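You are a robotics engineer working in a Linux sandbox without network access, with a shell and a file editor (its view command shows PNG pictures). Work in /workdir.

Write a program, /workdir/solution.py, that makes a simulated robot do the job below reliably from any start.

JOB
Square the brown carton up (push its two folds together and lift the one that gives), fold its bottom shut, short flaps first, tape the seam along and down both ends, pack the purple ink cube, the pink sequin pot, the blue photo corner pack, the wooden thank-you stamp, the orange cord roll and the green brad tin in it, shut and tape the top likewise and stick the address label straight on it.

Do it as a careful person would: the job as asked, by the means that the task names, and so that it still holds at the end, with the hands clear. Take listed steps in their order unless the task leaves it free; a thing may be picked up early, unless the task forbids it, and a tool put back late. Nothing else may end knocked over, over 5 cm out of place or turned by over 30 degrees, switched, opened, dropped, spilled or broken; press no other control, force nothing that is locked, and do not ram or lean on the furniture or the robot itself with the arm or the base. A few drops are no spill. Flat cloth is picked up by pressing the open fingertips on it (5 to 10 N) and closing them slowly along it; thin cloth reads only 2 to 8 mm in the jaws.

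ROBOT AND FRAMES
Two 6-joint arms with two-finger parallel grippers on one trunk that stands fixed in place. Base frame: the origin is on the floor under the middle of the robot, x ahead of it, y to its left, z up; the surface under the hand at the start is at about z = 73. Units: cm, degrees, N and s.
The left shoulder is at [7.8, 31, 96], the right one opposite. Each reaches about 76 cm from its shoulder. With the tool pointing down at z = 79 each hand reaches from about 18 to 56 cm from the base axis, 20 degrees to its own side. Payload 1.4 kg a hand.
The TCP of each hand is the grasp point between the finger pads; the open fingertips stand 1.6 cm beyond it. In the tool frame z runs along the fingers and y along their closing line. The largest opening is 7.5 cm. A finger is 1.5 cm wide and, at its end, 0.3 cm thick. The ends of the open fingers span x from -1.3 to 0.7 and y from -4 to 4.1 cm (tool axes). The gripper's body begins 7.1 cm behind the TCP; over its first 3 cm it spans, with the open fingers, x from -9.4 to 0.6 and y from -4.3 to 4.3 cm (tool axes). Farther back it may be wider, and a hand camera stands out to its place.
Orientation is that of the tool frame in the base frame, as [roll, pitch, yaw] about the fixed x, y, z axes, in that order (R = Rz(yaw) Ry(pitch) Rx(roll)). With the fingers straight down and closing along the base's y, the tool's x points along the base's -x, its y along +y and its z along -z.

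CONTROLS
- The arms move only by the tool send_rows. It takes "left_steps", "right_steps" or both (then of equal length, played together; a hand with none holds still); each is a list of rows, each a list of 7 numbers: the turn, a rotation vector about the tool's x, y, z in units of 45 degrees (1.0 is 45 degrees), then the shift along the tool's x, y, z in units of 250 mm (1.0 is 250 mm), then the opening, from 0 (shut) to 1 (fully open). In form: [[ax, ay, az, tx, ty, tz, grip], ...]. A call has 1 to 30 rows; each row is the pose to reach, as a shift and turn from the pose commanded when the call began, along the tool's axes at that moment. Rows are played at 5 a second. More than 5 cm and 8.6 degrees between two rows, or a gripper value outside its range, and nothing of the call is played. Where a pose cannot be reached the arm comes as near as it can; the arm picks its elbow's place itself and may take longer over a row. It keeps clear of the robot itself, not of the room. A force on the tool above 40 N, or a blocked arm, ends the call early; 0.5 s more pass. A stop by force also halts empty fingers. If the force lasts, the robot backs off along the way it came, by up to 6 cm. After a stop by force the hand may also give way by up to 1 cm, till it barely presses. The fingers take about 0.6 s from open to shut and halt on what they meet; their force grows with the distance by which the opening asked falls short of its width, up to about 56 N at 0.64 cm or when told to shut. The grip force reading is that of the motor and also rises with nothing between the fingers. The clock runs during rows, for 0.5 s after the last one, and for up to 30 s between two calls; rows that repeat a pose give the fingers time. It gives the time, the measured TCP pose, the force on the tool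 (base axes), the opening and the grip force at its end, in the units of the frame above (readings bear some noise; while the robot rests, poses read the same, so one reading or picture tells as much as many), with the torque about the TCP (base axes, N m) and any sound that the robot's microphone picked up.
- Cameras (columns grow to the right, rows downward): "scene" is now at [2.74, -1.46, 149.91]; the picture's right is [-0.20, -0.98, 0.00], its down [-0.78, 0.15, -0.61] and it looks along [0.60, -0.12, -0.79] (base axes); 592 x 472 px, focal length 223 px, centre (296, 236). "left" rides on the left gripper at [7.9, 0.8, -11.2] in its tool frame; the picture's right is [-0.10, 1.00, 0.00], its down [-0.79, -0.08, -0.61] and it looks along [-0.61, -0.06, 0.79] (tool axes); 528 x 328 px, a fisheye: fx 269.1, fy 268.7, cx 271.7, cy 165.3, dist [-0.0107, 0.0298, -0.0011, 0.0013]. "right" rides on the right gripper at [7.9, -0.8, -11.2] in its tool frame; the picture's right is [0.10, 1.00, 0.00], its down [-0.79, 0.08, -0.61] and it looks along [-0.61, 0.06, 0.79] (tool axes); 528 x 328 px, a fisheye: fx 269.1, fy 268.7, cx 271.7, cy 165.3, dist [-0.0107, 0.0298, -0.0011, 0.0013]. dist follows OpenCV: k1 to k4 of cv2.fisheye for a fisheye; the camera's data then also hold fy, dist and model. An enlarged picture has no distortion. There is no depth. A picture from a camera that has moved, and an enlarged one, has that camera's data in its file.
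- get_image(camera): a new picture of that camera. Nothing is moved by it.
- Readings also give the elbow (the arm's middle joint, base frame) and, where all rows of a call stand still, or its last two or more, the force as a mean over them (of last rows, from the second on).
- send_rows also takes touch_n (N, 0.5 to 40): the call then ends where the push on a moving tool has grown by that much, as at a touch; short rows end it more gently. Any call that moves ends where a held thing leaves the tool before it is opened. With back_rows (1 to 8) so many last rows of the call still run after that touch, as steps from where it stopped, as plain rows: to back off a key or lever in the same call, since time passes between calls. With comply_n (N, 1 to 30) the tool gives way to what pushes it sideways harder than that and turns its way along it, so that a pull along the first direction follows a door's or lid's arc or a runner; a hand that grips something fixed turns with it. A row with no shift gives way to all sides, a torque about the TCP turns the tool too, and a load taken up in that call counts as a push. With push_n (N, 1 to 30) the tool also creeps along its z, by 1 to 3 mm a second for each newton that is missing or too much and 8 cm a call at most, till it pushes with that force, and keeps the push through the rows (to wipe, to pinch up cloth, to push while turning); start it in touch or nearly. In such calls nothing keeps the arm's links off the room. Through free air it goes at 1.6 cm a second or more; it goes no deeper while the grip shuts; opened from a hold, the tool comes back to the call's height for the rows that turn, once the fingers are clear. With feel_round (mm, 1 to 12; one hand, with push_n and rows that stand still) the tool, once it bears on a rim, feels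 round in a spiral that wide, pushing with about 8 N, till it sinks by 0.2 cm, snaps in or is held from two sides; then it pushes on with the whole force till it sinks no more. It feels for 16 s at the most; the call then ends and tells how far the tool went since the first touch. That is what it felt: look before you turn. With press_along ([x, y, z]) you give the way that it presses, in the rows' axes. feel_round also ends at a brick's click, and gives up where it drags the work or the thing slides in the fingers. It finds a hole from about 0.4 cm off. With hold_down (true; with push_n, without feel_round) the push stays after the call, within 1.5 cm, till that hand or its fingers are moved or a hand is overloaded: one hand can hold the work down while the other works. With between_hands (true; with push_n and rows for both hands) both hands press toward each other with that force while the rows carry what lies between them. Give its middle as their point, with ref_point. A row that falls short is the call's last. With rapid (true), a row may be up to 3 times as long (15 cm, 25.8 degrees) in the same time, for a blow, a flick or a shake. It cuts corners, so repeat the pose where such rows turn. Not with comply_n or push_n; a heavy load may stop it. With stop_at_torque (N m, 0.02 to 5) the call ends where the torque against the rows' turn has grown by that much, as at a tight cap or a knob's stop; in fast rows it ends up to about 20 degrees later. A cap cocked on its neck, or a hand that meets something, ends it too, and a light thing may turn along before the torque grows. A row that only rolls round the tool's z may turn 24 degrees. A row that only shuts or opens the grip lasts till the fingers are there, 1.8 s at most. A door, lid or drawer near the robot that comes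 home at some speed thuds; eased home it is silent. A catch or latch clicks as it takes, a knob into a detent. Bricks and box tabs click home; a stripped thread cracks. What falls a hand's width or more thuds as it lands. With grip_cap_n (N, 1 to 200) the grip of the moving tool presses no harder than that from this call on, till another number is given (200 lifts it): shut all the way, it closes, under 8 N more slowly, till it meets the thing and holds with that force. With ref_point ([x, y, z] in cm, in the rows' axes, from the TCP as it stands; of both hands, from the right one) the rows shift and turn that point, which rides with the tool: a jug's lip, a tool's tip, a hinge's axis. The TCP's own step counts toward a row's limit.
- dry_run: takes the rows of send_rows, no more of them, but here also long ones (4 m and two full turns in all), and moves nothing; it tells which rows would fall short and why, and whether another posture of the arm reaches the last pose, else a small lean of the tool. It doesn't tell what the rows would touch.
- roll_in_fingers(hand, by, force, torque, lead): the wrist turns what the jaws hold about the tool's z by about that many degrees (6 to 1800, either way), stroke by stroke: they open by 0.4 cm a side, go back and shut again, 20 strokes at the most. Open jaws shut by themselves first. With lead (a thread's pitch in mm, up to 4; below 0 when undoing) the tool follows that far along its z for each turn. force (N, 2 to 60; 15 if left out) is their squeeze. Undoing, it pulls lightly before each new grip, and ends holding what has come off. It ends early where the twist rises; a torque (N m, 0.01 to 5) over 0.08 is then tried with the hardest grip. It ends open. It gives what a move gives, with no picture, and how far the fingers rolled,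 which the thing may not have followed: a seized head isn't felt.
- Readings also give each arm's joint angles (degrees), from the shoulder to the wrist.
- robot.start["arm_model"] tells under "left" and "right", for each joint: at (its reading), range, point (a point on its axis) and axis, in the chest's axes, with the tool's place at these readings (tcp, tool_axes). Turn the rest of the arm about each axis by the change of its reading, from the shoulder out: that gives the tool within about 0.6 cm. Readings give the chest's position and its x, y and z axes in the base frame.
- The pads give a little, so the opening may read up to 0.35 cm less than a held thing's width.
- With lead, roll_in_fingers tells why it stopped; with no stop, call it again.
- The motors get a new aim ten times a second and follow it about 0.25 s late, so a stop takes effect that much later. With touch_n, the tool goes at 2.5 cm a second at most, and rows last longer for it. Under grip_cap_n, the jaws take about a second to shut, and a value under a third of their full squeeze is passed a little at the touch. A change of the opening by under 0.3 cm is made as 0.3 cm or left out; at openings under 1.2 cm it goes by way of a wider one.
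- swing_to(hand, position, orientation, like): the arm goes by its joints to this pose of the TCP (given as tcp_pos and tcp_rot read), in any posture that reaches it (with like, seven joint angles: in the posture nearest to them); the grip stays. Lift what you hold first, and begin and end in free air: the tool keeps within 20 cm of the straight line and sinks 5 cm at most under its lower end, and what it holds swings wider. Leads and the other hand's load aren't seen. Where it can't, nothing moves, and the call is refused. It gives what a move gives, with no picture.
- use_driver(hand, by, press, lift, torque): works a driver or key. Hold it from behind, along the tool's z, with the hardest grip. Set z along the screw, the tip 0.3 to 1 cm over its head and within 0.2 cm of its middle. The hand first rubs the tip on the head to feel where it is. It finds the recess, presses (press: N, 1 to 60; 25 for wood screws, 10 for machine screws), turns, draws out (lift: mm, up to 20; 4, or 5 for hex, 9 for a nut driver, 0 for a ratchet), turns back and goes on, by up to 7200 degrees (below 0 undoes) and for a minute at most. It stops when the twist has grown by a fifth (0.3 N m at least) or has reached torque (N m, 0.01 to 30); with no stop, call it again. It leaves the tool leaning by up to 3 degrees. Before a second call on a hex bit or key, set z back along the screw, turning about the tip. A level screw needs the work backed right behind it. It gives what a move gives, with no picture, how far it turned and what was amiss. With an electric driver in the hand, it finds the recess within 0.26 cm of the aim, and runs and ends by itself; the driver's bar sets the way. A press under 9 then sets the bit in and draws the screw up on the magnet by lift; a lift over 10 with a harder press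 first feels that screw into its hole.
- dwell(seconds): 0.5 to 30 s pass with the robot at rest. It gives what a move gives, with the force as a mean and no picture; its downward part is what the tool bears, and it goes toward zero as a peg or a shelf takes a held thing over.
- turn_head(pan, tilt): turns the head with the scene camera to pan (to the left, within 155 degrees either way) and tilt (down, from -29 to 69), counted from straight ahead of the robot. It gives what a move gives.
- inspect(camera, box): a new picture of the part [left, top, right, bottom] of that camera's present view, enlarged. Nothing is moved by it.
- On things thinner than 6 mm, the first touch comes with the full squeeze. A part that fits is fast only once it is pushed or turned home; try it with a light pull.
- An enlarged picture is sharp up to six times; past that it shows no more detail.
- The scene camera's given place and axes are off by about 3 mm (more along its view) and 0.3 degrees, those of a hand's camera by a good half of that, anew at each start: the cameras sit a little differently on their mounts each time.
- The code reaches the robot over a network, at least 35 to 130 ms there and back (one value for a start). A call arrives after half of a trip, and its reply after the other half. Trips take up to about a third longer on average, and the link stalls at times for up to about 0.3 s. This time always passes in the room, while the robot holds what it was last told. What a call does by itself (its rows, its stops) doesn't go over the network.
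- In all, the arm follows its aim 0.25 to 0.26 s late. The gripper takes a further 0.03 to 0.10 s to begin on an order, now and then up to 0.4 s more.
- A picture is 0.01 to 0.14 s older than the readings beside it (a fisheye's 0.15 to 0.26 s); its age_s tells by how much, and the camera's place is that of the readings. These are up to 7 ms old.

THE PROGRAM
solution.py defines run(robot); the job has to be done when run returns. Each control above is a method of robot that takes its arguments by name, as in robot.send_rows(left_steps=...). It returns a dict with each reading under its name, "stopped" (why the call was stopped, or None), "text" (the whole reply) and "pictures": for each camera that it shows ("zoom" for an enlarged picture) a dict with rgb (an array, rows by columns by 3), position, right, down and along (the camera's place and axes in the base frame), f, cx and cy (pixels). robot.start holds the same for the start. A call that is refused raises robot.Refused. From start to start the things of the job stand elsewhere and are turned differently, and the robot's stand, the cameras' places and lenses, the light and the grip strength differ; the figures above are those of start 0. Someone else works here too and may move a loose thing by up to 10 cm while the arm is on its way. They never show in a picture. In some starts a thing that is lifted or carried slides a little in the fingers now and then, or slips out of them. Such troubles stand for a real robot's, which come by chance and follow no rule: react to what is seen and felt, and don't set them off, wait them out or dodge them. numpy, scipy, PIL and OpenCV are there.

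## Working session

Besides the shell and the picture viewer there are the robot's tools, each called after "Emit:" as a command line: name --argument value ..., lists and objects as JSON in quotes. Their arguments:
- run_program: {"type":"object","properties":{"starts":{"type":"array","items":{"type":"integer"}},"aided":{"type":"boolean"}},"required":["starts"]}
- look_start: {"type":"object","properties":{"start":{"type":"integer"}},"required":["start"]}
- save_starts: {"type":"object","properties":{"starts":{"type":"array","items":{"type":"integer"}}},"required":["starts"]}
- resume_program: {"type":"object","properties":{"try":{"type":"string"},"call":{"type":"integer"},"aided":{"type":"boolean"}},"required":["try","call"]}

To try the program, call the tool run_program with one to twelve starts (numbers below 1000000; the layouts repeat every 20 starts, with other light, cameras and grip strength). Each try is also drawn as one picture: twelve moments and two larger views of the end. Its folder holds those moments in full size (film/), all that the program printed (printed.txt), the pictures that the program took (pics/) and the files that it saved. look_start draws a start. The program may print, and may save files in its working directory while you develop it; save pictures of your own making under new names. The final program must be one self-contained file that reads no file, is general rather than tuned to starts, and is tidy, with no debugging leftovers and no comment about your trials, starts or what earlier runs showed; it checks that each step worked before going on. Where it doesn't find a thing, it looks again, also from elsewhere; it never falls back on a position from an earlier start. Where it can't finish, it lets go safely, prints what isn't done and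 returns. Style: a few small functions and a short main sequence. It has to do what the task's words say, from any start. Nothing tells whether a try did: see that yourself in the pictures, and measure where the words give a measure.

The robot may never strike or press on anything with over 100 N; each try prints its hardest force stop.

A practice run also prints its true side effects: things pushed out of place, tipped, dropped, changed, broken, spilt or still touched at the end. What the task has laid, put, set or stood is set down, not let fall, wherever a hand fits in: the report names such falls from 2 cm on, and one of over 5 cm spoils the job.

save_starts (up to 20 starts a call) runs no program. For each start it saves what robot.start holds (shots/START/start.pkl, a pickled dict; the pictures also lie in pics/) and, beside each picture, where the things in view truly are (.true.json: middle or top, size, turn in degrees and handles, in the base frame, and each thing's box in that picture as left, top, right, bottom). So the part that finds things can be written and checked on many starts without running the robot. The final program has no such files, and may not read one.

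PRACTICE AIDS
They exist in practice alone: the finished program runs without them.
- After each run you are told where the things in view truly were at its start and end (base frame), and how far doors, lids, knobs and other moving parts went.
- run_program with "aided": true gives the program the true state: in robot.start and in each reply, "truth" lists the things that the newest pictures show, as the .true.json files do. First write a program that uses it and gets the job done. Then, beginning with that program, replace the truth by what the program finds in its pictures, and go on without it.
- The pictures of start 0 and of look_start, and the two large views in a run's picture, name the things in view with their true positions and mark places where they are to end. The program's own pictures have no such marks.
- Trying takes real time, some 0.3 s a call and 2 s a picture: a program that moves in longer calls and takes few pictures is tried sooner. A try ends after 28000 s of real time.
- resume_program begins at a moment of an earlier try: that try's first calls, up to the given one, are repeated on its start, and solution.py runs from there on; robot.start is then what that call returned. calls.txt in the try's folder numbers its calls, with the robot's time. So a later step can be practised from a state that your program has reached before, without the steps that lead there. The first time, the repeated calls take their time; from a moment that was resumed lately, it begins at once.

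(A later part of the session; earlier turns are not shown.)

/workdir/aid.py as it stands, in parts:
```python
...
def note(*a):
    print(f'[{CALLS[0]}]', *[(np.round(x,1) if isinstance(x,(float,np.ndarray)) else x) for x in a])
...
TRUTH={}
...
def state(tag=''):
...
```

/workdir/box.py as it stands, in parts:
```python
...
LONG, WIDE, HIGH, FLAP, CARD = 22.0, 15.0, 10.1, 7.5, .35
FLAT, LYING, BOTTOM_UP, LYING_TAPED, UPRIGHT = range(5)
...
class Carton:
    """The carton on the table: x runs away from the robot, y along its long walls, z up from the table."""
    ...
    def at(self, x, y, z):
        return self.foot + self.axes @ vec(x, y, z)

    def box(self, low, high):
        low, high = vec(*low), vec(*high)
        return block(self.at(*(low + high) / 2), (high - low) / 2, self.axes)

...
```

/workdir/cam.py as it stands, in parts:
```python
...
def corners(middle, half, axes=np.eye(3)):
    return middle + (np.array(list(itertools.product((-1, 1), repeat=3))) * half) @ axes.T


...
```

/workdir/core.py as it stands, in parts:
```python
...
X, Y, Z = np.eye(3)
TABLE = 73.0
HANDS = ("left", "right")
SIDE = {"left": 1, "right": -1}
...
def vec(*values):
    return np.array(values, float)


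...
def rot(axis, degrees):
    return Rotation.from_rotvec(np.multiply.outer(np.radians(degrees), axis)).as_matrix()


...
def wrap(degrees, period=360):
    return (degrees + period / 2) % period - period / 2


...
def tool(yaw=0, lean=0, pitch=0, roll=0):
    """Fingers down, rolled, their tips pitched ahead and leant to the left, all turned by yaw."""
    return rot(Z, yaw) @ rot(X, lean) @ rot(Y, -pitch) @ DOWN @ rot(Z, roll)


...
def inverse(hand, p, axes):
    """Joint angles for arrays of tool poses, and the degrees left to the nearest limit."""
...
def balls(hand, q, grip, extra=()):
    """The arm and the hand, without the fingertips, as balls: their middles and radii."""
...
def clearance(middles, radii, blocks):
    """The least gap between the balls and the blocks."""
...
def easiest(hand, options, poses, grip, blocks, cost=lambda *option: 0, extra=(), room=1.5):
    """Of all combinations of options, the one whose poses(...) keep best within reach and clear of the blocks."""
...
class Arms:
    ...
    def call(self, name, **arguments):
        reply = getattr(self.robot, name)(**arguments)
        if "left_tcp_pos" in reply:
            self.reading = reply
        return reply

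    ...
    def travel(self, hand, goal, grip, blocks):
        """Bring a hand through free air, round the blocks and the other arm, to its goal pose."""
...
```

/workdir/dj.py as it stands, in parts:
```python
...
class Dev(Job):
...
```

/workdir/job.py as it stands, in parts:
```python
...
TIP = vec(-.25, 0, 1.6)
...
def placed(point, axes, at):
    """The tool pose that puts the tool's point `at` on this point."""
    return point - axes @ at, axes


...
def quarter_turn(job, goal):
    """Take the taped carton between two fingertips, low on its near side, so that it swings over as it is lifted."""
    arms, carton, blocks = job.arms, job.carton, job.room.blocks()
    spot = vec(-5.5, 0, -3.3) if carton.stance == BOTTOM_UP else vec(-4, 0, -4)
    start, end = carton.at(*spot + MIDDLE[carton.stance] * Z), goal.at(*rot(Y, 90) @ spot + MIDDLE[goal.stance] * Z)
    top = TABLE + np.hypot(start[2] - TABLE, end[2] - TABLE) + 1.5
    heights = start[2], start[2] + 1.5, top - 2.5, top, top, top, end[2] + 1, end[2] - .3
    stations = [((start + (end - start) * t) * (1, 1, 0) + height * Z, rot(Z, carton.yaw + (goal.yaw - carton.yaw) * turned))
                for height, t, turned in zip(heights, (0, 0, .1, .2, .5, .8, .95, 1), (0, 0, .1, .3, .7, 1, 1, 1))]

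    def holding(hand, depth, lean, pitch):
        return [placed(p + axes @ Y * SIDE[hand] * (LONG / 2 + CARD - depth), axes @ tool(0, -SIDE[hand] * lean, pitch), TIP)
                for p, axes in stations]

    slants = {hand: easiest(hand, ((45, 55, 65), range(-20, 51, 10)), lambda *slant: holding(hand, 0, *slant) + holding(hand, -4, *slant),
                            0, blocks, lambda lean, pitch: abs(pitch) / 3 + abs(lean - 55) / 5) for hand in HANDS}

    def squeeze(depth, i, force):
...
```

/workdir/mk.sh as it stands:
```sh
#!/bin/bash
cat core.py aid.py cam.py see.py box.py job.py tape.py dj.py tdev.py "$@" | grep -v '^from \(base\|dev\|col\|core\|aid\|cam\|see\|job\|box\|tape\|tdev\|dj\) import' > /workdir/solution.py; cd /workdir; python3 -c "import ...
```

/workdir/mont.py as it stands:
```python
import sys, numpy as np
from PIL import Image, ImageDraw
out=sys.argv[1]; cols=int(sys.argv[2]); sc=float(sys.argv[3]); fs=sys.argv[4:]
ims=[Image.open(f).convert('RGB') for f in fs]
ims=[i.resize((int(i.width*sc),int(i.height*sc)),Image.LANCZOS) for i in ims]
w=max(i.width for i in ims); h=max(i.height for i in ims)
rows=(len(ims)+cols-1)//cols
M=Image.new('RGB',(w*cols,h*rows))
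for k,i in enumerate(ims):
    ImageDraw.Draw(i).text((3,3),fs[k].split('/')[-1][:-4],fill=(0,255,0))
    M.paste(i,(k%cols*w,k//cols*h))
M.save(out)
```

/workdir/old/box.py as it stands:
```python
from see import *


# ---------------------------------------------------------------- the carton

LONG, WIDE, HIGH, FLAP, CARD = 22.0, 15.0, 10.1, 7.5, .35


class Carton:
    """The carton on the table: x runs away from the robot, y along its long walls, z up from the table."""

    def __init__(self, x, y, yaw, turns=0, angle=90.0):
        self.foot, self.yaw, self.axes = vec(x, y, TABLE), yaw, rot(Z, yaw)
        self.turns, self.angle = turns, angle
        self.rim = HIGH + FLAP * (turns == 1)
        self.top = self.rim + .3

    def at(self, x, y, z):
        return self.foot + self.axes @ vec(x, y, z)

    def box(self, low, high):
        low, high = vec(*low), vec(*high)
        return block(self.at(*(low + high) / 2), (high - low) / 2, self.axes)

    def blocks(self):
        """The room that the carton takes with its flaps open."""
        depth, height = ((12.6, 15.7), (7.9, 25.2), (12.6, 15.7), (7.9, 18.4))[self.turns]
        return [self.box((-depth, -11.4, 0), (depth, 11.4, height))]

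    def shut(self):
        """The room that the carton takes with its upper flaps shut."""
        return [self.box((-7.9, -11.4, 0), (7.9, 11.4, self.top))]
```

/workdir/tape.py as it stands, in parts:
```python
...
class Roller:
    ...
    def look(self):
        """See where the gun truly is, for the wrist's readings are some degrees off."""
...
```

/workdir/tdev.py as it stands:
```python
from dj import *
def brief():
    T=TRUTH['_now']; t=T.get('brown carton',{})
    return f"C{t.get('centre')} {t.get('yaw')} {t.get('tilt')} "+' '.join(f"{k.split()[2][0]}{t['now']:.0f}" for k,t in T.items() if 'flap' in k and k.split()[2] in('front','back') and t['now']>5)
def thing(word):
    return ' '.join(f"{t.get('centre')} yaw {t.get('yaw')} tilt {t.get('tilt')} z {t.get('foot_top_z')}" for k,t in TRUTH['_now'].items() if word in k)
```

Emit:
resume_program --try "082_start1" --call 216 --aided true

```text
start 1: the program ran to its end; ended at 474 s after 36 calls; force stops 0; side effects: none; picture: runs/083_start1/film.png
truly, at the start (base frame, cm): brown carton middle [41.7, -12.7, 73.2], turned -106.0 degrees; purple ink cube middle [35.2, 30.9, 74.6], turned -102.0 degrees; brown carton inside top [37.4, -11.5, 80.8], turned -106.0 degrees; pink sequin pot middle [34.1, 23.4, 74.8], turned -97.0 degrees; blue photo corner pack middle [33.0, 15.9, 74.7], turned -101.0 degrees; wooden thank-you stamp middle [42.7, 29.8, 74.7], turned -96.0 degrees; orange cord roll middle [41.6, 22.3, 74.9], turned -100.0 degrees; green brad tin middle [40.5, 14.8, 74.5], turned -95.0 degrees; address label middle [55.6, 11.2, 80.5], turned -80.0 degrees; brown carton left bottom flap middle [34.5, -7.0, 73.8], turned to 0.0 degrees (shut 90.0, open 0.0);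 brown carton front bottom flap middle [33.2, -10.2, 73.2], turned to 0.0 degrees (shut 90.0, open 0.0); brown carton left wall middle [42.7, -9.3, 73.8], turned to 2.0 degrees (shut 90.0, open 0.0); brown carton back bottom flap middle [29.0, -24.6, 74.1], turned to 0.0 degrees (shut 90.0, open 0.0); supplies tray middle [37.9, 22.8, 73.5], turned -98.0 degrees; brown carton back wall middle [37.5, -27.1, 74.1], turned to 178.0 degrees (shut 90.0, open 0.0); brown carton left top flap middle [50.8, -11.7, 73.8], turned to 0.0 degrees (shut 90.0, open 0.0)
truly, at the end (base frame, cm): brown carton middle [56.3, -22.7, 78.2], turned -94.0 degrees; purple ink cube middle [35.2, 30.9, 74.6], turned -102.0 degrees; brown carton inside top [48.6, -22.2, 73.8], turned -94.0 degrees; pink sequin pot middle [34.1, 23.4, 74.8], turned -97.0 degrees; blue photo corner pack middle [33.0, 15.9, 74.7], turned -101.0 degrees; wooden thank-you stamp middle [42.7, 29.8, 74.7], turned -96.0 degrees; orange cord roll middle [41.6, 22.3, 74.9], turned -100.0 degrees; green brad tin middle [40.5, 14.8, 74.5], turned -95.0 degrees; address label middle [55.6, 11.2, 80.5], turned -80.0 degrees; supplies tray middle [37.9, 22.8, 73.5], turned -98.0 degrees; teal tape gun middle [34.1, -63.0, 75.9], turned 27.0 degrees; brown carton right top flap middle [47.9, -33.4, 86.7], turned to 1.3 degrees (shut 90.0, open 0.0); brown carton back top flap middle [41.0, -21.9, 87.1], turned to 0.5 degrees (shut 90.0, open 0.0); brown carton right wall middle [47.8, -33.5, 78.2], turned to 88.9 degrees (shut 90.0, open 0.0)
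truly, parts that move: brown carton left bottom flap turns from 90 (shut) to 0 (open) degrees: 0 at the start, 0 to 92.2 on the way, 90 at the end; brown carton front bottom flap turns from 90 (shut) to 0 (open) degrees: 0 at the start, 0 to 90.4 on the way, 90.3 at the end; brown carton left wall turns from 90 (shut) to 0 (open) degrees: 2 at the start, 2 to 89 on the way, 88.9 at the end; brown carton back bottom flap turns from 90 (shut) to 0 (open) degrees: 0 at the start, 0 to 90.4 on the way, 90.2 at the end; brown carton back wall turns from 90 (shut) to 0 (open) degrees: 178 at the start, 91 to 178 on the way, 91.1 at the end; brown carton left top flap turns from 90 (shut) to 0 (open) degrees: 0 at the start, 0 to 2.3 on the way, 1.3 at the end; brown carton back top flap turns from 90 (shut) to 0 (open) degrees: 0.1 at the start, 0.1 to 0.5 on the way, 0.5 at the end; brown carton front top flap turns from 90 (shut) to 0 (open) degrees: 4.9 at the start, 1.1 to 4.9 on the way, 1.1 at the end
3, 90.0] -84.0 156 f90 b90
[228] -0.5 [-0.8  8.4  0.7] [-0.9 -9.2  1.9] [ 0.2 11.5  0.4] [ -0.3 -11.2  -0.1] C[44.1, -18.9, 88.9] -83.0 177 f90 b90
[229] -0.5 [-0.6  6.6  2.9] [-0.7 -6.8  2.9] [ 0.2 11.5  0.7] [ -0.3 -11.3   0.2] C[44.1, -18.9, 88.5] -83.0 180 f90 b90
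[230] -0.4 [ 1.2 -1.3 -0.2] [ 0.1 -0.4 -0.5] [ 0.1 11.7  0.2] [ -0.1 -11.8  -0. ] C[44.1, -18.9, 88.5] -83.0 180 f90 b90
[231] -4 [ 0.7 -1.4 -0.6] [-0.6  1.3  1. ] [-0.  15.4 -0.2] [  0.1 -15.4  -0.1] C[44.1, -18.9, 88.5] -83.0 180 f90 b90
[234]  C[44.1, -18.9, 88.5] yaw-83 tilt180 w 88.9
[234] carton [ 43.6 -19.3] 7.6 skew 1.2 [-1.  4. -1.  5.] fit 82.7 moved [ 0.6 -0.  -2.4] err [-0.5 -0.4  0.6]
[234] TURNED
[234] easiest left (55, 0) margin 39.0 gap 4.4
[234] easiest right (45, 10) margin 20.0 gap 5.7
[237] -1.5 [-2.1  0.8  0.6] [ 1.4 -0.7 -0.9] [ 0.1 12.9  0.1] [ -0.3 -12.9  -0.2] C[44.1, -18.9, 88.5] -83.0 180 b90 f90
[238] 0.0 [-0.9  4.8  0.1] [ 2.1 -3.2  0.1] [ 0.2 11.3  0.2] [ -0.  -11.2  -0.1] C[44.3, -18.8, 88.5] -83.0 180 b90 f90
[239] 0.0 [-1.5  9.   0.3] [ 0.7 -8.4 -0.8] [ 0.1 11.2  0.2] [ -0. -11.  -0.] C[44.5, -18.8, 88.6] -84.0 180 b90 f90
[240] -0.1 [-0.5  6.3 -1.6] [ 0.  -6.4 -0.5] [ 0.1 11.2  0.2] [ -0.1 -11.   -0. ] C[44.5, -18.8, 88.6] -84.0 180 b90 f90
[241] 0.1 [-0.3  8.1 -1.9] [ 0.9 -8.6 -0.8] [ 0.2 11.1  0. ] [ -0.1 -11.1  -0.2] C[46.0, -18.8, 89.1] -84.0 173 b90 f90
[242] 0.1 [-0.5  7.6 -0.5] [ 0.9 -7.2 -1.8] [ 0.2 11.2 -0.1] [ -0.2 -11.   -0.2] C[49.7, -18.7, 89.0] -85.0 150 b90 f90
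[243] 0.1 [-0.3  7.9 -1.2] [ 2.3 -8.7  0. ] [ 0.3 11.1 -0.2] [ -0.3 -11.1  -0.2] C[52.0, -19.5, 85.9] -88.0 124 b90 f90
[244] 0.1 [-2.8  9.1 -0.6] [ 1.4 -7.9  0.3] [ 0.3 11.1  0.2] [ -0.3 -11.   -0.2] C[51.8, -21.2, 86.0] -93.0 123 b90 f90
[245] 0.0 [-1.9  8.8  0.7] [ 0.3 -8.   0.6] [ 0.3 11.1  0.2] [ -0.4 -11.1  -0.2] C[51.6, -22.6, 85.8] -97.0 122 b90 f90
[246] 0.0 [-1.1  9.7  1.4] [-1.  -6.3  1.3] [ 0.2 11.2  0.2] [ -0.5 -10.9   0.2] C[51.5, -22.8, 85.7] -98.0 123 b90 f90
[247] 0.0 [1.6 8.4 2.3] [-1.3 -5.3  2.2] [ 0.1 11.2  0.3] [ -0.3 -10.9   0.1] C[53.0, -23.2, 84.4] -99.0 116 b90 f90
[248] 0.1 [0.3 0.5 0.7] [ 1.1 -0.7  0.5] [ 0.1 11.3 -0. ] [  0.  -11.3  -0.2] C[56.3, -22.7, 78.2] -94.0 90 b90 f90
[249] -4 [ 2.3 -0.8 -0.2] [ 0.1  0.2 -0.3] [ 0.2 15.3 -0. ] [  0.1 -15.4   0.1] C[56.3, -22.7, 78.2] -94.0 90 b90 f90
[252]  C[56.3, -22.7, 78.2] yaw-94 tilt90 w 88.9
[252] carton [ 48.1 -22.5] -4.4 skew 1.2 [3. 1. 1. 4.] fit 90.8 moved [ 5.1 -0.5  0.6] err [-0.5 -0.4 -0.4]
[252] UPRIGHT
```

```bash
cd /workdir && cut -c1-200 runs/083*/printed.txt
```

```text
[216]  C[37.0, -23.3, 85.6] yaw-48 tilt90 fbf=90 ftf=2 rbf=91 w 90.0
[216] easiest left (45, -10) margin 24.0 gap 2.0
[216] easiest right (45, 50) margin 22.0 gap 7.5
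[219] -1.5 [-0.9  1.1  0.8] [ 2.5 -1.1 -0.7] [ 0.1 12.7  0.3] [ -0.1 -12.9  -0.3] C[37.0, -23.3, 85.6] -48.0 90 f90 b90
[220] 0.0 [-3.   4.   1.8] [ 3.6 -4.2  0. ] [ 0.1 11.4  0.1] [  0.  -11.8  -0.4] C[36.7, -22.8, 85.6] -50.0 90 f90 b90
[221] 0.0 [-7.6  9.7  0.9] [ 6.8 -8.9  1.9] [ 0.2 11.3  0.2] [  0.1 -11.6  -0.4] C[36.4, -22.9, 85.6] -51.0 90 f90 b90
[222] -0.3 [-3.1  4.1  0.4] [ 3.4 -3.2 -0.6] [ 0.2 11.3  0.3] [  0.  -11.6  -0.3] C[36.4, -22.9, 85.7] -51.0 90 f90 b90
[223] 0.0 [-4.6  7.5 -2.2] [ 5.8 -7.5 -1.6] [ 0.2 11.4 -0. ] [ -0.  -11.5  -0.6] C[36.5, -22.6, 87.0] -51.0 95 f90 b90
[224] -0.1 [-4.7  7.4 -1.2] [ 5.2 -7.8 -0.2] [ 0.3 11.4 -0.1] [ -0.  -11.5  -0.5] C[38.4, -21.1, 91.7] -54.0 119 f90 b90
[225] -0.2 [-4.   6.9 -1.1] [ 4.6 -7.6 -0.5] [ 0.3 11.4 -0.2] [ -0.1 -11.3  -0.5] C[42.4, -18.9, 89.8] -62.0 161 f90 b90
[226] -0.2 [-4.4  9.8  0. ] [ 4.  -8.2 -0.2] [ 0.3 11.4  0.1] [ -0.1 -11.3  -0.4] C[43.5, -19.2, 89.9] -74.0 157 f90 b90
[227] -0.4 [-2.3  8.4  0.3] [ 2.  -7.6  0.2] [ 0.4 11.5  0.2] [ -0.3 -11.3  -0.3] C[44.2, -19.3, 90.0] -84.0 156 f90 b90
[228] -0.5 [-0.8  8.4  0.7] [-0.9 -9.2  1.9] [ 0.2 11.5  0.4] [ -0.3 -11.2  -0.1] C[44.1, -18.9, 88.9] -83.0 177 f90 b90
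[229] -0.5 [-0.6  6.6  2.9] [-0.7 -6.8  2.9] [ 0.2 11.5  0.7] [ -0.3 -11.3   0.2] C[44.1, -18.9, 88.5] -83.0 180 f90 b90
[230] -0.4 [ 1.2 -1.3 -0.2] [ 0.1 -0.4 -0.5] [ 0.1 11.7  0.2] [ -0.1 -11.8  -0. ] C[44.1, -18.9, 88.5] -83.0 180 f90 b90
[231] -4 [ 0.7 -1.4 -0.6] [-0.6  1.3  1. ] [-0.  15.4 -0.2] [  0.1 -15.4  -0.1] C[44.1, -18.9, 88.5] -83.0 180 f90 b90
[234]  C[44.1, -18.9, 88.5] yaw-83 tilt180 w 88.9
[234] carton [ 43.6 -19.3] 7.6 skew 1.2 [-1.  4. -1.  5.] fit 82.7 moved [ 0.6 -0.  -2.4] err [-0.5 -0.4  0.6]
[234] TURNED
[234] easiest left (55, 0) margin 39.0 gap 4.4
[234] easiest right (45, 10) margin 20.0 gap 5.7
[237] -1.5 [-2.1  0.8  0.6] [ 1.4 -0.7 -0.9] [ 0.1 12.9  0.1] [ -0.3 -12.9  -0.2] C[44.1, -18.9, 88.5] -83.0 180 b90 f90
[238] 0.0 [-0.9  4.8  0.1] [ 2.1 -3.2  0.1] [ 0.2 11.3  0.2] [ -0.  -11.2  -0.1] C[44.3, -18.8, 88.5] -83.0 180 b90 f90
[239] 0.0 [-1.5  9.   0.3] [ 0.7 -8.4 -0.8] [ 0.1 11.2  0.2] [ -0. -11.  -0.] C[44.5, -18.8, 88.6] -84.0 180 b90 f90
[240] -0.1 [-0.5  6.3 -1.6] [ 0.  -6.4 -0.5] [ 0.1 11.2  0.2] [ -0.1 -11.   -0. ] C[44.5, -18.8, 88.6] -84.0 180 b90 f90
[241] 0.1 [-0.3  8.1 -1.9] [ 0.9 -8.6 -0.8] [ 0.2 11.1  0. ] [ -0.1 -11.1  -0.2] C[46.0, -18.8, 89.1] -84.0 173 b90 f90
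[242] 0.1 [-0.5  7.6 -0.5] [ 0.9 -7.2 -1.8] [ 0.2 11.2 -0.1] [ -0.2 -11.   -0.2] C[49.7, -18.7, 89.0] -85.0 150 b90 f90
[243] 0.1 [-0.3  7.9 -1.2] [ 2.3 -8.7  0. ] [ 0.3 11.1 -0.2] [ -0.3 -11.1  -0.2] C[52.0, -19.5, 85.9] -88.0 124 b90 f90
[244] 0.1 [-2.8  9.1 -0.6] [ 1.4 -7.9  0.3] [ 0.3 11.1  0.2] [ -0.3 -11.   -0.2] C[51.8, -21.2, 86.0] -93.0 123 b90 f90
[245] 0.0 [-1.9  8.8  0.7] [ 0.3 -8.   0.6] [ 0.3 11.1  0.2] [ -0.4 -11.1  -0.2] C[51.6, -22.6, 85.8] -97.0 122 b90 f90
[246] 0.0 [-1.1  9.7  1.4] [-1.  -6.3  1.3] [ 0.2 11.2  0.2] [ -0.5 -10.9   0.2] C[51.5, -22.8, 85.7] -98.0 123 b90 f90
[247] 0.0 [1.6 8.4 2.3] [-1.3 -5.3  2.2] [ 0.1 11.2  0.3] [ -0.3 -10.9   0.1] C[53.0, -23.2, 84.4] -99.0 116 b90 f90
[248] 0.1 [0.3 0.5 0.7] [ 1.1 -0.7  0.5] [ 0.1 11.3 -0. ] [  0.  -11.3  -0.2] C[56.3, -22.7, 78.2] -94.0 90 b90 f90
[249] -4 [ 2.3 -0.8 -0.2] [ 0.1  0.2 -0.3] [ 0.2 15.3 -0. ] [  0.1 -15.4   0.1] C[56.3, -22.7, 78.2] -94.0 90 b90 f90
[252]  C[56.3, -22.7, 78.2] yaw-94 tilt90 w 88.9
[252] carton [ 48.1 -22.5] -4.4 skew 1.2 [3. 1. 1. 4.] fit 90.8 moved [ 5.1 -0.5  0.6] err [-0.5 -0.4 -0.4]
[252] UPRIGHT
```

```bash
cd /workdir && python3 - <<'EOF'
s=open('job.py').read()
s=s.replace('''    def holding(hand, depth, lean, pitch):
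        return [placed(p + axes @ Y * SIDE[hand] * (LONG / 2 + CARD - depth), axes @ tool(0, -SIDE[hand] * lean, pitch), TIP)
                for p, axes in stations]

    slants = {hand: easiest(hand, ((45, 55, 65), range(-20, 51, 10)), lambda *slant: holding(hand, 0, *slant) + holding(hand, -4, *slant),
                            0, blocks, lambda lean, pitch: abs(pitch) / 3 + abs(lean - 55) / 5) for hand in HANDS}
''','''    def holding(hand, depth, lean, pitch, swing):
        return [placed(p + axes @ Y * SIDE[hand] * (LONG / 2 + CARD - depth),
                       axes @ rot(Y, swing + turn) @ tool(0, -SIDE[hand] * lean, pitch), TIP)
                for (p, axes), turn in zip(stations, (0, 3, 15, 25, 35, 40, 42, 42))]

    slants = {hand: easiest(hand, ((45, 55, 65), range(-20, 51, 10), (-40, -25, -10)),
                            lambda *slant: holding(hand, 0, *slant) + holding(hand, -4, *slant), 0, blocks,
                            lambda lean, pitch, swing: abs(pitch) / 3 + abs(lean - 55) / 5) for hand in HANDS}
''')
open('job.py','w').write(s)
s=open('box.py').read()
s+='''
    def packing_place(self):
        """Where the right hand fits into the carton either way round."""
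        return Carton(max(42, self.room.edge + 10), -25, 7, UPRIGHT)
'''
open('box.py','w').write(s)
EOF
cat > t2.py <<'EOF'
from tdev import *
def run(robot):
    job=Dev(robot,'082',216)
    c=job.carton; state(); g=job.packing_place()
    quarter_turn(job,Carton(*g.at(0,3,0)[:2],g.yaw+5,LYING_TAPED)); note('TURNED')
    quarter_turn(job,g); note('UPRIGHT')
    pics=[job.eye.look(corners(job.room.tray[0],(20,22,2)))]
    for t in TRUTH['_now'].values():
        if any(w in t['name'] for w in ('ink','pot','pack','stamp','cord','tin')):
            job.travel('left',(vec(*t['centre'])+8*Z,tool(wrap(t['yaw'],90))),1)
            pics.append(job.arms.call('inspect',camera='left',box=[150,60,400,300])['pictures']['zoom'])
    job.arms.call('get_image',camera='left')
    pickle.dump(pics,open('items.pkl','wb'))
EOF
./mk.sh t2.py
cat > pk1.py <<'EOF'
from job import *
import core,aid
core.note=lambda *a:None
for cx in (42,47):
  c=Carton(cx,-25,7,UPRIGHT)
  walls=[c.box((s*7.67-.17,-11.3,0),(s*7.67+.17,11.3,17.9)) for s in (1,-1)]+[c.box((-7.8,s*11.17-.17,0),(7.8,s*11.17+.17,17.5)) for s in (1,-1)]
  for side in (1,-1):
    for tilt in (0,10,16,22,28):
      out=[]
      for row in (1,-1):
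        best=None
        for lean in (0,5,10,15):
          axes=c.axes@rot(Y,-row*lean)@rot(X,side*tilt)@tool(roll=90*side)
          xs,ys=np.meshgrid(np.arange(0,5.6,.2),np.arange(-3,8,.2))
          p=c.foot+np.stack([row*xs,side*ys,0*xs+3.2],-1)@c.axes.T
          q,m=inverse('right',p,np.broadcast_to(axes,p.shape+(3,)))
          g=clearance(*balls('right',q,.7),walls)
          ok=(g>.5)&(m>3)&(xs>=3.2)
          if ok.any(): out.append(f'r{row} l{lean} x<={xs[ok].max():.1f} y {ys[ok].min():.1f}..{ys[ok].max():.1f} m{m[ok].min():.0f}')
      print(cx,'side',side,(axes@X@c.axes).round(1),'tilt',tilt,' | '.join(out))
EOF
python3 pk1.py
```

```text
42 side 1 [-0.  1.  0.] tilt 0 
42 side 1 [0.  1.  0.2] tilt 10 
42 side 1 [0.1 1.  0.3] tilt 16 
42 side 1 [0.1 0.9 0.4] tilt 22 
42 side 1 [0.1 0.9 0.5] tilt 28 
42 side -1 [-0. -1.  0.] tilt 0 
42 side -1 [ 0.  -1.   0.2] tilt 10 
42 side -1 [ 0.1 -1.   0.3] tilt 16 
42 side -1 [ 0.1 -0.9  0.4] tilt 22 
42 side -1 [ 0.1 -0.9  0.5] tilt 28 
47 side 1 [-0.  1.  0.] tilt 0 
47 side 1 [0.  1.  0.2] tilt 10 
47 side 1 [0.1 1.  0.3] tilt 16 
47 side 1 [0.1 0.9 0.4] tilt 22 
47 side 1 [0.1 0.9 0.5] tilt 28 
47 side -1 [-0. -1.  0.] tilt 0 
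47 side -1 [ 0.  -1.   0.2] tilt 10 
47 side -1 [ 0.1 -1.   0.3] tilt 16 
47 side -1 [ 0.1 -0.9  0.4] tilt 22 
47 side -1 [ 0.1 -0.9  0.5] tilt 28 
```

Emit:
resume_program --try "082_start1" --call 216 --aided true

```text
start 1: the program ran to its end; ended at 510 s after 50 calls; force stops 0; side effects: none; picture: runs/084_start1/film.png
truly, at the start (base frame, cm): brown carton middle [41.7, -12.7, 73.2], turned -106.0 degrees; purple ink cube middle [35.2, 30.9, 74.6], turned -102.0 degrees; brown carton inside top [37.4, -11.5, 80.8], turned -106.0 degrees; pink sequin pot middle [34.1, 23.4, 74.8], turned -97.0 degrees; blue photo corner pack middle [33.0, 15.9, 74.7], turned -101.0 degrees; wooden thank-you stamp middle [42.7, 29.8, 74.7], turned -96.0 degrees; orange cord roll middle [41.6, 22.3, 74.9], turned -100.0 degrees; green brad tin middle [40.5, 14.8, 74.5], turned -95.0 degrees; address label middle [55.6, 11.2, 80.5], turned -80.0 degrees; brown carton left bottom flap middle [34.5, -7.0, 73.8], turned to 0.0 degrees (shut 90.0, open 0.0); brown carton front bottom flap middle [33.2, -10.2, 73.2], turned to 0.0 degrees (shut 90.0, open 0.0); brown carton left wall middle [42.7, -9.3, 73.8], turned to 2.0 degrees (shut 90.0, open 0.0); brown carton back bottom flap middle [29.0, -24.6, 74.1], turned to 0.0 degrees (shut 90.0, open 0.0); supplies tray middle [37.9, 22.8, 73.5], turned -98.0 degrees; brown carton back wall middle [37.5, -27.1, 74.1], turned to 178.0 degrees (shut 90.0, open 0.0); brown carton left top flap middle [50.8, -11.7, 73.8], turned to 0.0 degrees (shut 90.0, open 0.0)
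truly, at the end (base frame, cm): brown carton middle [39.7, -24.9, 73.2], turned -85.0 degrees; purple ink cube middle [35.2, 30.9, 74.6], turned -102.0 degrees; brown carton inside top [35.2, -25.3, 80.8], turned -85.0 degrees; pink sequin pot middle [34.1, 23.4, 74.8], turned -97.0 degrees; blue photo corner pack middle [33.0, 15.9, 74.7], turned -101.0 degrees; wooden thank-you stamp middle [42.7, 29.8, 74.7], turned -96.0 degrees; orange cord roll middle [41.6, 22.3, 74.9], turned -100.0 degrees; green brad tin middle [40.5, 14.8, 74.5], turned -95.0 degrees; address label middle [55.6, 11.2, 80.5], turned -80.0 degrees; supplies tray middle [37.9, 22.8, 73.5], turned -98.0 degrees; label feeder middle [58.2, 11.6, 76.7], turned -80.0 degrees; brown carton left top flap middle [47.2, -13.2, 80.9], turned to 0.0 degrees (shut 90.0, open 0.0); brown carton left wall middle [38.8, -13.9, 80.9], turned to 88.9 degrees (shut 90.0, open 0.0); brown carton left bottom flap middle [34.4, -18.1, 80.8], turned to 90.0 degrees (shut 90.0, open 0.0); brown carton right bottom flap middle [35.7, -32.8, 80.9], turned to 90.0 degrees (shut 90.0, open 0.0); brown carton back bottom flap middle [34.7, -25.6, 84.7], turned to 90.2 degrees (shut 90.0, open 0.0)
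truly, parts that move: brown carton left bottom flap turns from 90 (shut) to 0 (open) degrees: 0 at the start, 0 to 91.2 on the way, 90 at the end; brown carton front bottom flap turns from 90 (shut) to 0 (open) degrees: 0 at the start, 0 to 90.4 on the way, 90.3 at the end; brown carton left wall turns from 90 (shut) to 0 (open) degrees: 2 at the start, 2 to 89 on the way, 88.9 at the end; brown carton back bottom flap turns from 90 (shut) to 0 (open) degrees: 0 at the start, 0 to 90.4 on the way, 90.2 at the end; brown carton back wall turns from 90 (shut) to 0 (open) degrees: 178 at the start, 91.1 to 178 on the way, 91.1 at the end; brown carton left top flap turns from 90 (shut) to 0 (open) degrees: 0 at the start, 0 to 0 on the way, 0 at the end; window handle turns from 0 (shut) to 90 (open) degrees: 0 at the start, 0 to 0 on the way, 0 at the end; brown carton front top flap turns from 90 (shut) to 0 (open) degrees: 1.7 at the start, 1 to 1.7 on the way, 1 at the end
-0.5] [ 0.1 11.6 -0.2] [ -0.3 -11.2  -0.1] C[42.9, -21.6, 88.9] -82.0 142 f90
[228] -0.5 [-0.5  9.1  1. ] [ 0.9 -7.9  5.2] [ 0.1 11.7  0.5] [  0.2 -11.2   0.4] C[44.3, -21.0, 86.9] -79.0 130 f90
[229] -0.5 [-0.4  7.4 -0.2] [ 2.9 -7.6  5.8] [ 0.1 11.8  0.4] [  0.3 -11.2   0.6] C[44.7, -20.9, 84.6] -79.0 117 f90
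[230] -0.5 [ 0.7 -0.5  0.2] [ 1.2 -2.   0.5] [ 0.1 11.8  0.2] [ -0.2 -11.8  -0.1] C[44.8, -21.1, 78.2] -79.0 90 
[231] -4 [-0.9 -0.7 -0.2] [-1.5  1.3  0.7] [ 0.1 15.3 -0.1] [  0.1 -15.4  -0.1] C[44.8, -21.1, 78.2] -79.0 90 
[234]  C[44.8, -21.1, 78.2] yaw-79 tilt90 w 88.9
[234] carton [ 41. -23.] 10.7 skew -0.6 [ 10. -19.  -4.  12.] fit 74.7 moved [-0.6 -0.9 -1.3] err [-3.8 -1.9 -0.3]
[234] TURNED
[234] easiest left (55, 0, -40) margin 25.0 gap 2.0
[234] easiest right (45, 40, -10) margin 23.0 gap 2.7
[237] -1.5 [-0.1  1.9 -0.2] [ 1.5 -2.4 -1.5] [ 0.1 12.8  0.1] [ -0.2 -12.9  -0.2] C[44.8, -21.1, 78.2] -79.0 90 b90
[238] 0.0 [-0.9  4.4  1.5] [ 0.  -4.7 -0.7] [ 0.1 11.5  0. ] [  0.1 -11.4  -0.1] C[45.6, -21.6, 78.2] -81.0 90 b90
[239] 0.0 [-1.9  9.8  2.3] [ 1.8 -9.1  0.7] [ 0.2 11.3  0.1] [  0.  -11.2  -0.1] C[45.8, -21.7, 78.2] -81.0 90 b90
[240] -0.2 [-1.   5.4 -0.4] [ 1.2 -5.7  0.4] [ 0.2 11.3  0.1] [ -0.1 -11.2  -0.1] C[45.7, -21.8, 78.2] -82.0 90 b90
[241] 0.1 [-2.3  7.9 -1. ] [ 1.8 -9.2 -1.8] [ 0.3 11.3 -0.1] [ -0.3 -11.2  -0.2] C[45.9, -21.9, 78.2] -83.0 82 b90
[242] -0.0 [-1.2  7.9 -1. ] [ 1.4 -8.6 -1.4] [ 0.2 11.3 -0.1] [ -0.2 -11.2  -0.3] C[45.2, -22.3, 77.1] -83.0 52 b90
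[243] -0.0 [-1.7  7.9 -2.3] [ 1.  -6.5 -0.6] [ 0.2 11.3  0.1] [ -0.3 -11.2  -0.2] C[38.1, -23.6, 74.2] -84.0 5 b90
[244] 0.0 [-2.1  9.1 -1. ] [ 0.7 -7.6 -0.9] [ 0.1 11.2  0.2] [ -0.  -11.3  -0.1] C[38.2, -24.2, 74.5] -84.0 7 b90
[245] -0.0 [-2.9  9.3  0.6] [-0.8 -7.4  0. ] [ 0.2 11.2  0.2] [ -0.  -11.3  -0.1] C[38.5, -24.8, 74.5] -86.0 7 b90
[246] -0.1 [-0.7  8.9  1.2] [-0.8 -8.   0.1] [ 0.  11.4  0.1] [ -0.1 -11.2  -0. ] C[39.3, -24.9, 73.5] -85.0 2 b90
[247] -0.1 [-0.2  7.3  1.4] [ 0.8 -6.6  2.5] [-0.  11.4  0.4] [ -0.1 -11.2   0.1] C[39.7, -24.9, 73.2] -85.0 0 b90
[248] 0.0 [-1.5  1.4  1.3] [-0.5 -0.9  0.1] [ 0.1 11.5 -0.1] [  0.1 -11.5  -0.2] C[39.7, -24.9, 73.2] -85.0 0 b90
[249] -4 [ 1.2 -0.9  0. ] [-1.5  1.3  0.9] [ 0.1 15.4 -0.1] [  0.1 -15.4   0.1] C[39.7, -24.9, 73.2] -85.0 0 b90
[252]  C[39.7, -24.9, 73.2] yaw-85 tilt0 rbf=90 bbf=90 w 88.9
[252] carton [ 42.  -24.9] 4.8 skew 2.8 [-9. -3. -0.  8.] fit 67.6 moved [-0.   0.1 -2.2] err [ 9.9  0.7 -0.2]
[252] UPRIGHT
```

```bash
cd /workdir && head -18 runs/084*/printed.txt | cut -c1-200; python3 - <<'EOF'
import pickle,numpy as np
from PIL import Image
p=pickle.load(open('runs/084_start1/items.pkl','rb'))
for i,x in enumerate(p): Image.fromarray(x['rgb']).save(f'/tmp/i{i}.png'); print(x['rgb'].shape,x['f'],x['cx'],x['cy'])
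EOF
python3 mont.py /tmp/m.png 3 .7 /tmp/i[0-6].png $(ls runs/084*/pics/*left*.png | tail -1)
```

```text
[216]  C[37.0, -23.3, 85.6] yaw-48 tilt90 fbf=90 ftf=2 rbf=91 w 90.0
[216] easiest left (45, -20, -10) margin 21.0 gap 1.9
[216] easiest right (45, 50, -10) margin 17.0 gap 6.1
[219] -1.5 [-0.7  0.9  0.4] [ 2.  -1.6 -0.8] [ 0.  12.7  0.3] [ -0.1 -12.8  -0.3] C[37.0, -23.3, 85.6] -48.0 90 
[220] 0.0 [-2.1  4.5  0.4] [ 2.2 -1.9  1. ] [ 0.1 11.6 -0.1] [  0.1 -11.8  -0.3] C[36.5, -22.8, 85.6] -50.0 90 
[221] 0.0 [-8.2  9.9  0.8] [ 5.3 -6.   1.4] [ 0.2 11.4  0.1] [  0.2 -11.6  -0.3] C[36.5, -22.7, 85.6] -50.0 90 
[222] -0.2 [-3.7  5.2  0. ] [ 3.6 -5.   0.5] [ 0.2 11.4  0.1] [  0.1 -11.6  -0.3] C[36.4, -22.7, 85.6] -50.0 90 
[223] -0.1 [-4.3  6.6 -1. ] [ 6.4 -7.5 -1.3] [ 0.3 11.4 -0.2] [ -0.1 -11.5  -0.7] C[36.5, -22.6, 86.9] -51.0 95 
[224] -0.1 [-4.9  7.6 -2.4] [ 5.4 -7.8  0. ] [ 0.4 11.5 -0.2] [ -0.1 -11.5  -0.4] C[38.3, -21.4, 91.8] -54.0 120 
[225] -0.3 [-4.6  7.8  0.6] [ 3.5 -8.3 -1.1] [ 0.3 11.5 -0.1] [ -0.1 -11.4  -0.3] C[42.3, -19.5, 89.3] -62.0 149 f90
[226] -0.4 [-5.   8.2 -0.3] [ 3.5 -7.4 -0.6] [ 0.3 11.5 -0.2] [ -0.2 -11.4  -0.2] C[42.8, -20.8, 89.0] -74.0 144 f90
[227] -0.4 [-4.1  8.5  0.2] [ 2.8 -7.1 -0.5] [ 0.1 11.6 -0.2] [ -0.3 -11.2  -0.1] C[42.9, -21.6, 88.9] -82.0 142 f90
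[228] -0.5 [-0.5  9.1  1. ] [ 0.9 -7.9  5.2] [ 0.1 11.7  0.5] [  0.2 -11.2   0.4] C[44.3, -21.0, 86.9] -79.0 130 f90
[229] -0.5 [-0.4  7.4 -0.2] [ 2.9 -7.6  5.8] [ 0.1 11.8  0.4] [  0.3 -11.2   0.6] C[44.7, -20.9, 84.6] -79.0 117 f90
[230] -0.5 [ 0.7 -0.5  0.2] [ 1.2 -2.   0.5] [ 0.1 11.8  0.2] [ -0.2 -11.8  -0.1] C[44.8, -21.1, 78.2] -79.0 90 
[231] -4 [-0.9 -0.7 -0.2] [-1.5  1.3  0.7] [ 0.1 15.3 -0.1] [  0.1 -15.4  -0.1] C[44.8, -21.1, 78.2] -79.0 90 
[234]  C[44.8, -21.1, 78.2] yaw-79 tilt90 w 88.9
[234] carton [ 41. -23.] 10.7 skew -0.6 [ 10. -19.  -4.  12.] fit 74.7 moved [-0.6 -0.9 -1.3] err [-3.8 -1.9 -0.3]
(472, 592, 3) 710.4 614.5 0.0
(528, 528, 3) 477.7 255.6 228.5
(528, 528, 3) 477.7 255.6 228.5
(528, 528, 3) 477.7 255.6 228.5
(528, 528, 3) 477.7 255.6 228.5
(528, 528, 3) 477.7 255.6 228.5
(528, 528, 3) 477.7 255.6 228.5
```

View /tmp/m.png

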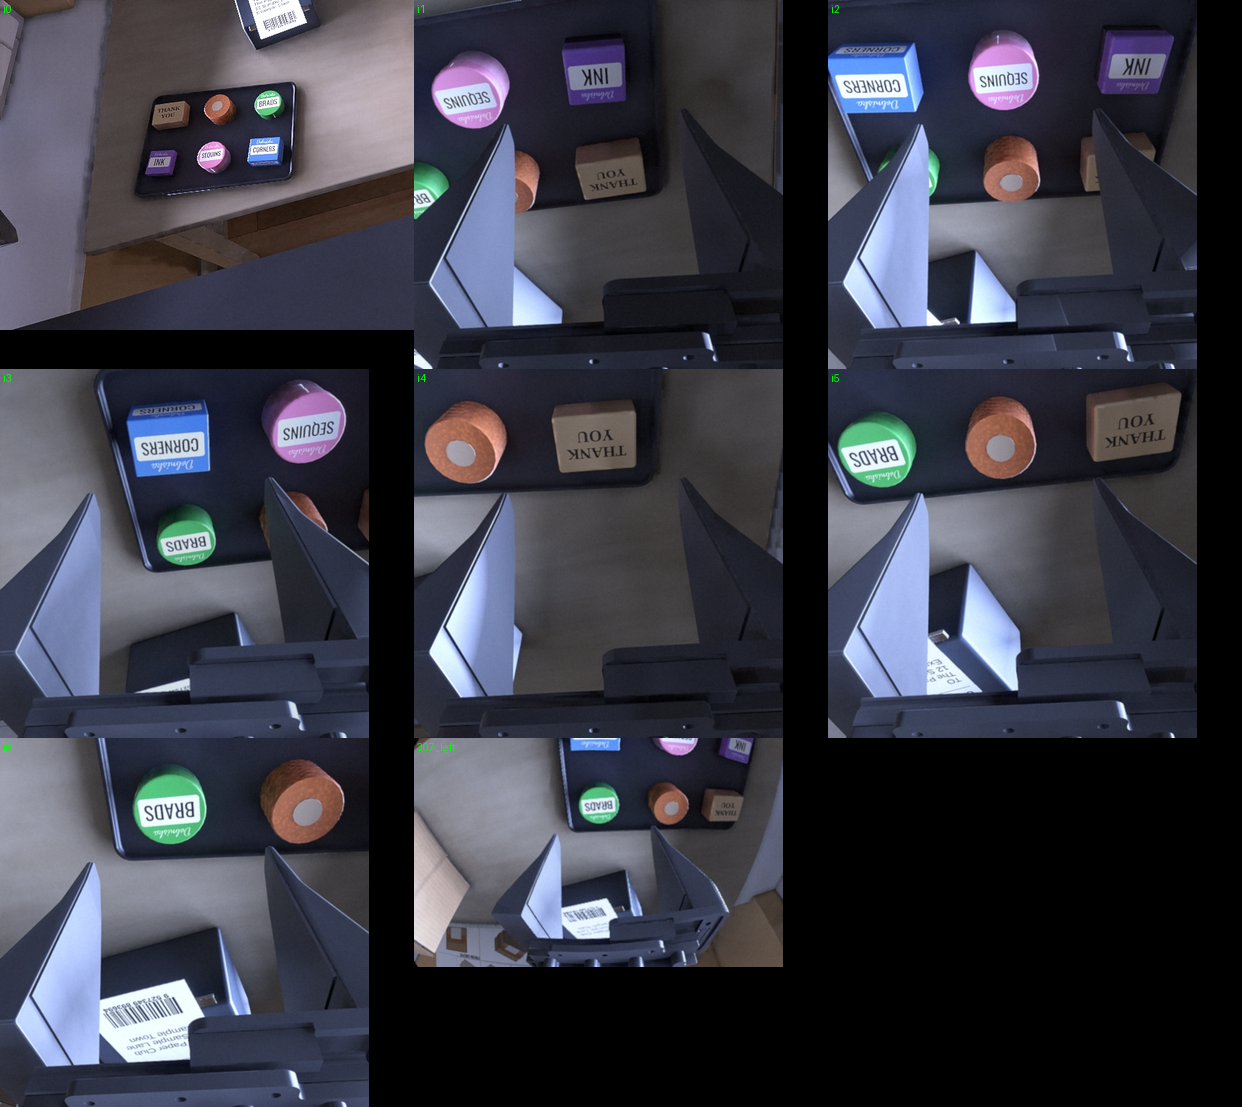

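```bash
cd /workdir
python3 - <<'EOF'
s=open('job.py').read()
s=s.replace('''    def holding(hand, depth, lean, pitch, swing):
        return [placed(p + axes @ Y * SIDE[hand] * (LONG / 2 + CARD - depth),
                       axes @ rot(Y, swing + turn) @ tool(0, -SIDE[hand] * lean, pitch), TIP)
                for (p, axes), turn in zip(stations, (0, 3, 15, 25, 35, 40, 42, 42))]

    slants = {hand: easiest(hand, ((45, 55, 65), range(-20, 51, 10), (-40, -25, -10)),
                            lambda *slant: holding(hand, 0, *slant) + holding(hand, -4, *slant), 0, blocks,
                            lambda lean, pitch, swing: abs(pitch) / 3 + abs(lean - 55) / 5) for hand in HANDS}
''','''    def holding(hand, depth, lean, pitch):
        return [placed(p + axes @ Y * SIDE[hand] * (LONG / 2 + CARD - depth), axes @ tool(0, -SIDE[hand] * lean, pitch), TIP)
                for p, axes in stations]

    slants = {hand: easiest(hand, ((45, 55, 65), (-20, -10, 10, 20, 30, 40, 50)), lambda *slant: holding(hand, 0, *slant) + holding(hand, -4, *slant),
                            0, blocks, lambda lean, pitch: abs(pitch) / 3 + abs(lean - 55) / 5) for hand in HANDS}
''')
s=s.replace("vec(-5.5, 0, -3.3) if carton.stance == BOTTOM_UP else vec(-4, 0, -4)","vec(-5.3, 0, -.7) if carton.stance == BOTTOM_UP else vec(-4, 0, -.5)")
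s=s.replace("end[2] - TABLE) + 1.5\n    heights = start[2], start[2] + 1.5, top - 2.5, top, top, top, end[2] + 1, end[2] - .3","end[2] - TABLE) + 2.8\n    heights = start[2], start[2] + 1.5, top - 3.5, top, top, top - 1, end[2] + 2, end[2] - .2")
s=s.replace("low on its near side","near its near side")
open('job.py','w').write(s)
s=open('pk1.py').read()
s=s.replace("(xs>=3.2)","(xs>=2.55)").replace(".7),walls",".64),walls").replace("(42,47)","(45,)").replace("(0,10,16,22,28)","(0,6,12,18,24,30,36)").replace("(0,5,10,15)","(6,12,18)").replace("g>.5","g>.3")
open('pk1.py','w').write(s)
EOF
python3 pk1.py
```

```text
45 side 1 [-0.  1.  0.] tilt 0 r1 l18 x<=3.8 y -0.8..6.0 m25
45 side 1 [0.  1.  0.1] tilt 6 r1 l18 x<=3.2 y 0.2..7.4 m26
45 side 1 [0.1 1.  0.2] tilt 12 r1 l18 x<=2.6 y 1.8..3.2 m35
45 side 1 [0.1 1.  0.3] tilt 18 
45 side 1 [0.1 0.9 0.4] tilt 24 
45 side 1 [0.2 0.9 0.5] tilt 30 
45 side 1 [0.2 0.8 0.6] tilt 36 
45 side -1 [-0. -1.  0.] tilt 0 r1 l18 x<=3.8 y -0.8..6.2 m26
45 side -1 [ 0.  -1.   0.1] tilt 6 r1 l18 x<=3.2 y 0.2..7.4 m26
45 side -1 [ 0.1 -1.   0.2] tilt 12 r1 l18 x<=2.6 y 1.8..3.2 m35
45 side -1 [ 0.1 -1.   0.3] tilt 18 
45 side -1 [ 0.1 -0.9  0.4] tilt 24 
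45 side -1 [ 0.2 -0.9  0.5] tilt 30 
45 side -1 [ 0.2 -0.8  0.6] tilt 36 
```

```bash
cd /workdir && ls runs/084*/film | head -20; ls old; sed -n 1,60p old/col.py
```

```text
00_398s.png
01_398s.png
02_421s.png
03_421s.png
04_445s.png
05_445s.png
06_471s.png
07_471s.png
08_499s.png
09_499s.png
10_510s.png
11_510s.png
base.py
box.py
col.py
core.py
dev.py
dj.py
e1.py
e10.py
e11.py
e12.py
e13.py
e14.py
e15.py
e2.py
e3.py
e4.py
e5.py
e6.py
e7.py
e8.py
e9.py
fit.py
g.py
g2.py
g3.py
g4.py
g5.py
g6.py
g7.py
h1.py
h2.py
h3.py
job.py
kin.py
lib0.py
s1.py
see.py
t2.py
tape.py
top.py
v1.py
from base import *
def ikv(hand,p,R):
    """Vectorised inverse kinematics: joint angles, margin to the limits (deg) and arm spheres."""
    s=1 if hand=='right' else -1
    base=np.array([6,-30*s,96.])
    W=p+R@np.array([-4.4,0,-16.63]); w=W-base
    a1=np.arctan2(w[...,1],w[...,0]); o=np.zeros_like(a1)
    er=np.stack([np.cos(a1),np.sin(a1),o],-1); et=np.stack([-np.sin(a1),np.cos(a1),o],-1); ez=np.array([0,0,1.])
    dot=lambda a,b:(a*b).sum(-1)
    z=R[...,2]
    b=np.arcsin(np.clip(dot(z,et),-1,1)); pit=np.arctan2(-z[...,2],dot(z,er))
    n5=np.sin(pit)[...,None]*er+np.cos(pit)[...,None]*ez
    roll=np.arctan2(dot(R[...,1],n5),-dot(R[...,0],n5))
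    r=np.hypot(w[...,0],w[...,1])-2-7.4*np.cos(pit); h=w[...,2]+7.4*np.sin(pit)
    L1,L2=26.4,25.224; d=np.hypot(r,h)
    el=np.arctan2(h,r)+np.arccos(np.clip((d*d+L1*L1-L2*L2)/(2*d*L1),-1,1))
    f=np.arctan2(h-L1*np.sin(el),r-L1*np.cos(el))
    q2=90-np.degrees(el); q3=103.76-np.degrees(f)-q2
    q=np.stack([s*np.degrees(a1),q2,q3,(np.degrees(pit)-q2-q3+270)%360-180,90-s*np.degrees(b),s*np.degrees(roll)],-1)
    m=np.minimum(np.minimum(q-LIM[:,0],LIM[:,1]-q).min(-1),(51.2-d)*10)
    S=base+2*er; J=S+r[...,None]*er+h[...,None]*ez; E=S+L1*(np.cos(el)[...,None]*er+np.sin(el)[...,None]*ez)
    E2=E+5*(np.cos(f+1.33)[...,None]*er+np.sin(f+1.33)[...,None]*ez)
    pts=np.stack([W,W+5.5*n5,J,(J+W+5*n5)/2,J*.75+E2*.25,(J+E2)/2,J*.25+E2*.75,(E+E2)/2,E*.7+S*.3,E*.35+S*.65],-2)
    return q,m,pts
ARM_R=np.array([3.3,4.2,4.5,4,4,4.2,4.5,6,4.5,4.5])
def hand_spheres(g):
    h=g*3.75; S=[(-4.4,0,-10,3.1),(-4.4,0,-13,3.1),(-8.2,0,-9.3,1.7),(8,0,-11.7,2),(4.5,0,-11.7,.7),(1,0,-11.7,.7)]
    S+=[(x,y,-7,1.3) for x in (-8.4,-4.4,-.6) for y in (-3.1,0,3.1)]
    for s in (1,-1):
        S+=[(x,s*(h+1.3),-5.8,1.3) for x in (-8.3,-4.4,-.7)]+[(-4.6,s*(h+.8),-3.6,.9),(-.4,s*(h+.9),-3.3,.9),(-2.6,s*(h+.5),-1.5,.6),(-.1,s*(h+.5),-1.5,.6)]
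    return np.array(S)
def body(hand,p,R,g):
    q,m,pts=ikv(hand,p,R); S=hand_spheres(g)
    return m,np.concatenate([p[...,None,:]+np.einsum('...ij,kj->...ki',R,S[:,:3]),pts],-2),np.concatenate([S[:,3],ARM_R])
def box(c,R,half): return (np.array(c,float),np.array(R),np.array(half,float))
def gap(pts,rad,b):
    d=np.abs((pts-b[0])@b[1])-b[2]
    return (np.linalg.norm(np.maximum(d,0),axis=-1)+np.minimum(d.max(-1),0)-rad).min(-1)
TABLE=box((50,0,63),np.eye(3),(100,100,10))
def gun_boxes(c,yaw):
    R=rot((0,0,1),yaw); o=np.array([c[0],c[1],73.])
    return [box(o+R@[3.7,.85,2.9],R@rot((0,0,1),a),(5.4,2.3,2.9)) for a in (0,45,90,135)]+[box(o+R@[-8.9,-1.7,2.9],R,(6.5,1.2,1.7)),box(o+R@[12,-2.5,2.8],R@rot((0,0,1),-55),(4.5,1.5,2.8))]
def world(T):
    O={'table':[TABLE]}
    if 'address label' in T:
        t=T['address label']; R=rot((0,0,1),t['yaw']+90); c=np.array(t['centre'])
        O['feeder']=[box(c+R@[2.6,0,-3.8],R,(5.9,6,3.8)),box(c,R,(5.7,3.8,.1))]
    O['items']=[box(T[k]['centre'],rot((0,0,1),T[k]['yaw']),np.array(T[k]['size'])/2) for k in T if k.split()[0] in ('purple','pink','blue','wooden','orange','green')]
    if 'teal tape gun' in T: O['gun']=gun_boxes(T['teal tape gun']['centre'],T['teal tape gun']['yaw'])
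    return O
def report(hand,path,O):
    p=np.array([x[0] for x in path]); R=np.array([x[1] for x in path]); m,pts,rad=body(hand,p,R,max(x[2] for x in path))
    return f'{hand} margin {m.min():.0f} '+' '.join(f'{k}:{min(gap(pts,rad,b).min() for b in v):.1f}' for k,v in O.items() if v)
def best(hand,tips,Rs,g,obst,cost=0,offset=(-.3,0,1.6),want=1.5):
    """tips (n,3); Rs (k,n or 1,3,3) candidates; returns the index of the best."""
    Rs=np.broadcast_to(Rs,(len(Rs),len(tips),3,3)); p=np.array(tips)-Rs@np.array(offset)
    m,pts,rad=body(hand,p,Rs,g); m=m.min(-1)
    c=np.min([gap(pts,rad,b).min(-1) for b in obst],0)
    sc=cost+np.maximum(0,12-m)*3+np.maximum(0,3-m)*100+np.maximum(0,want-c)*40+np.maximum(0,.3-c)*200
    i=int(np.argmin(sc)); return i,m[i],c[i]
```

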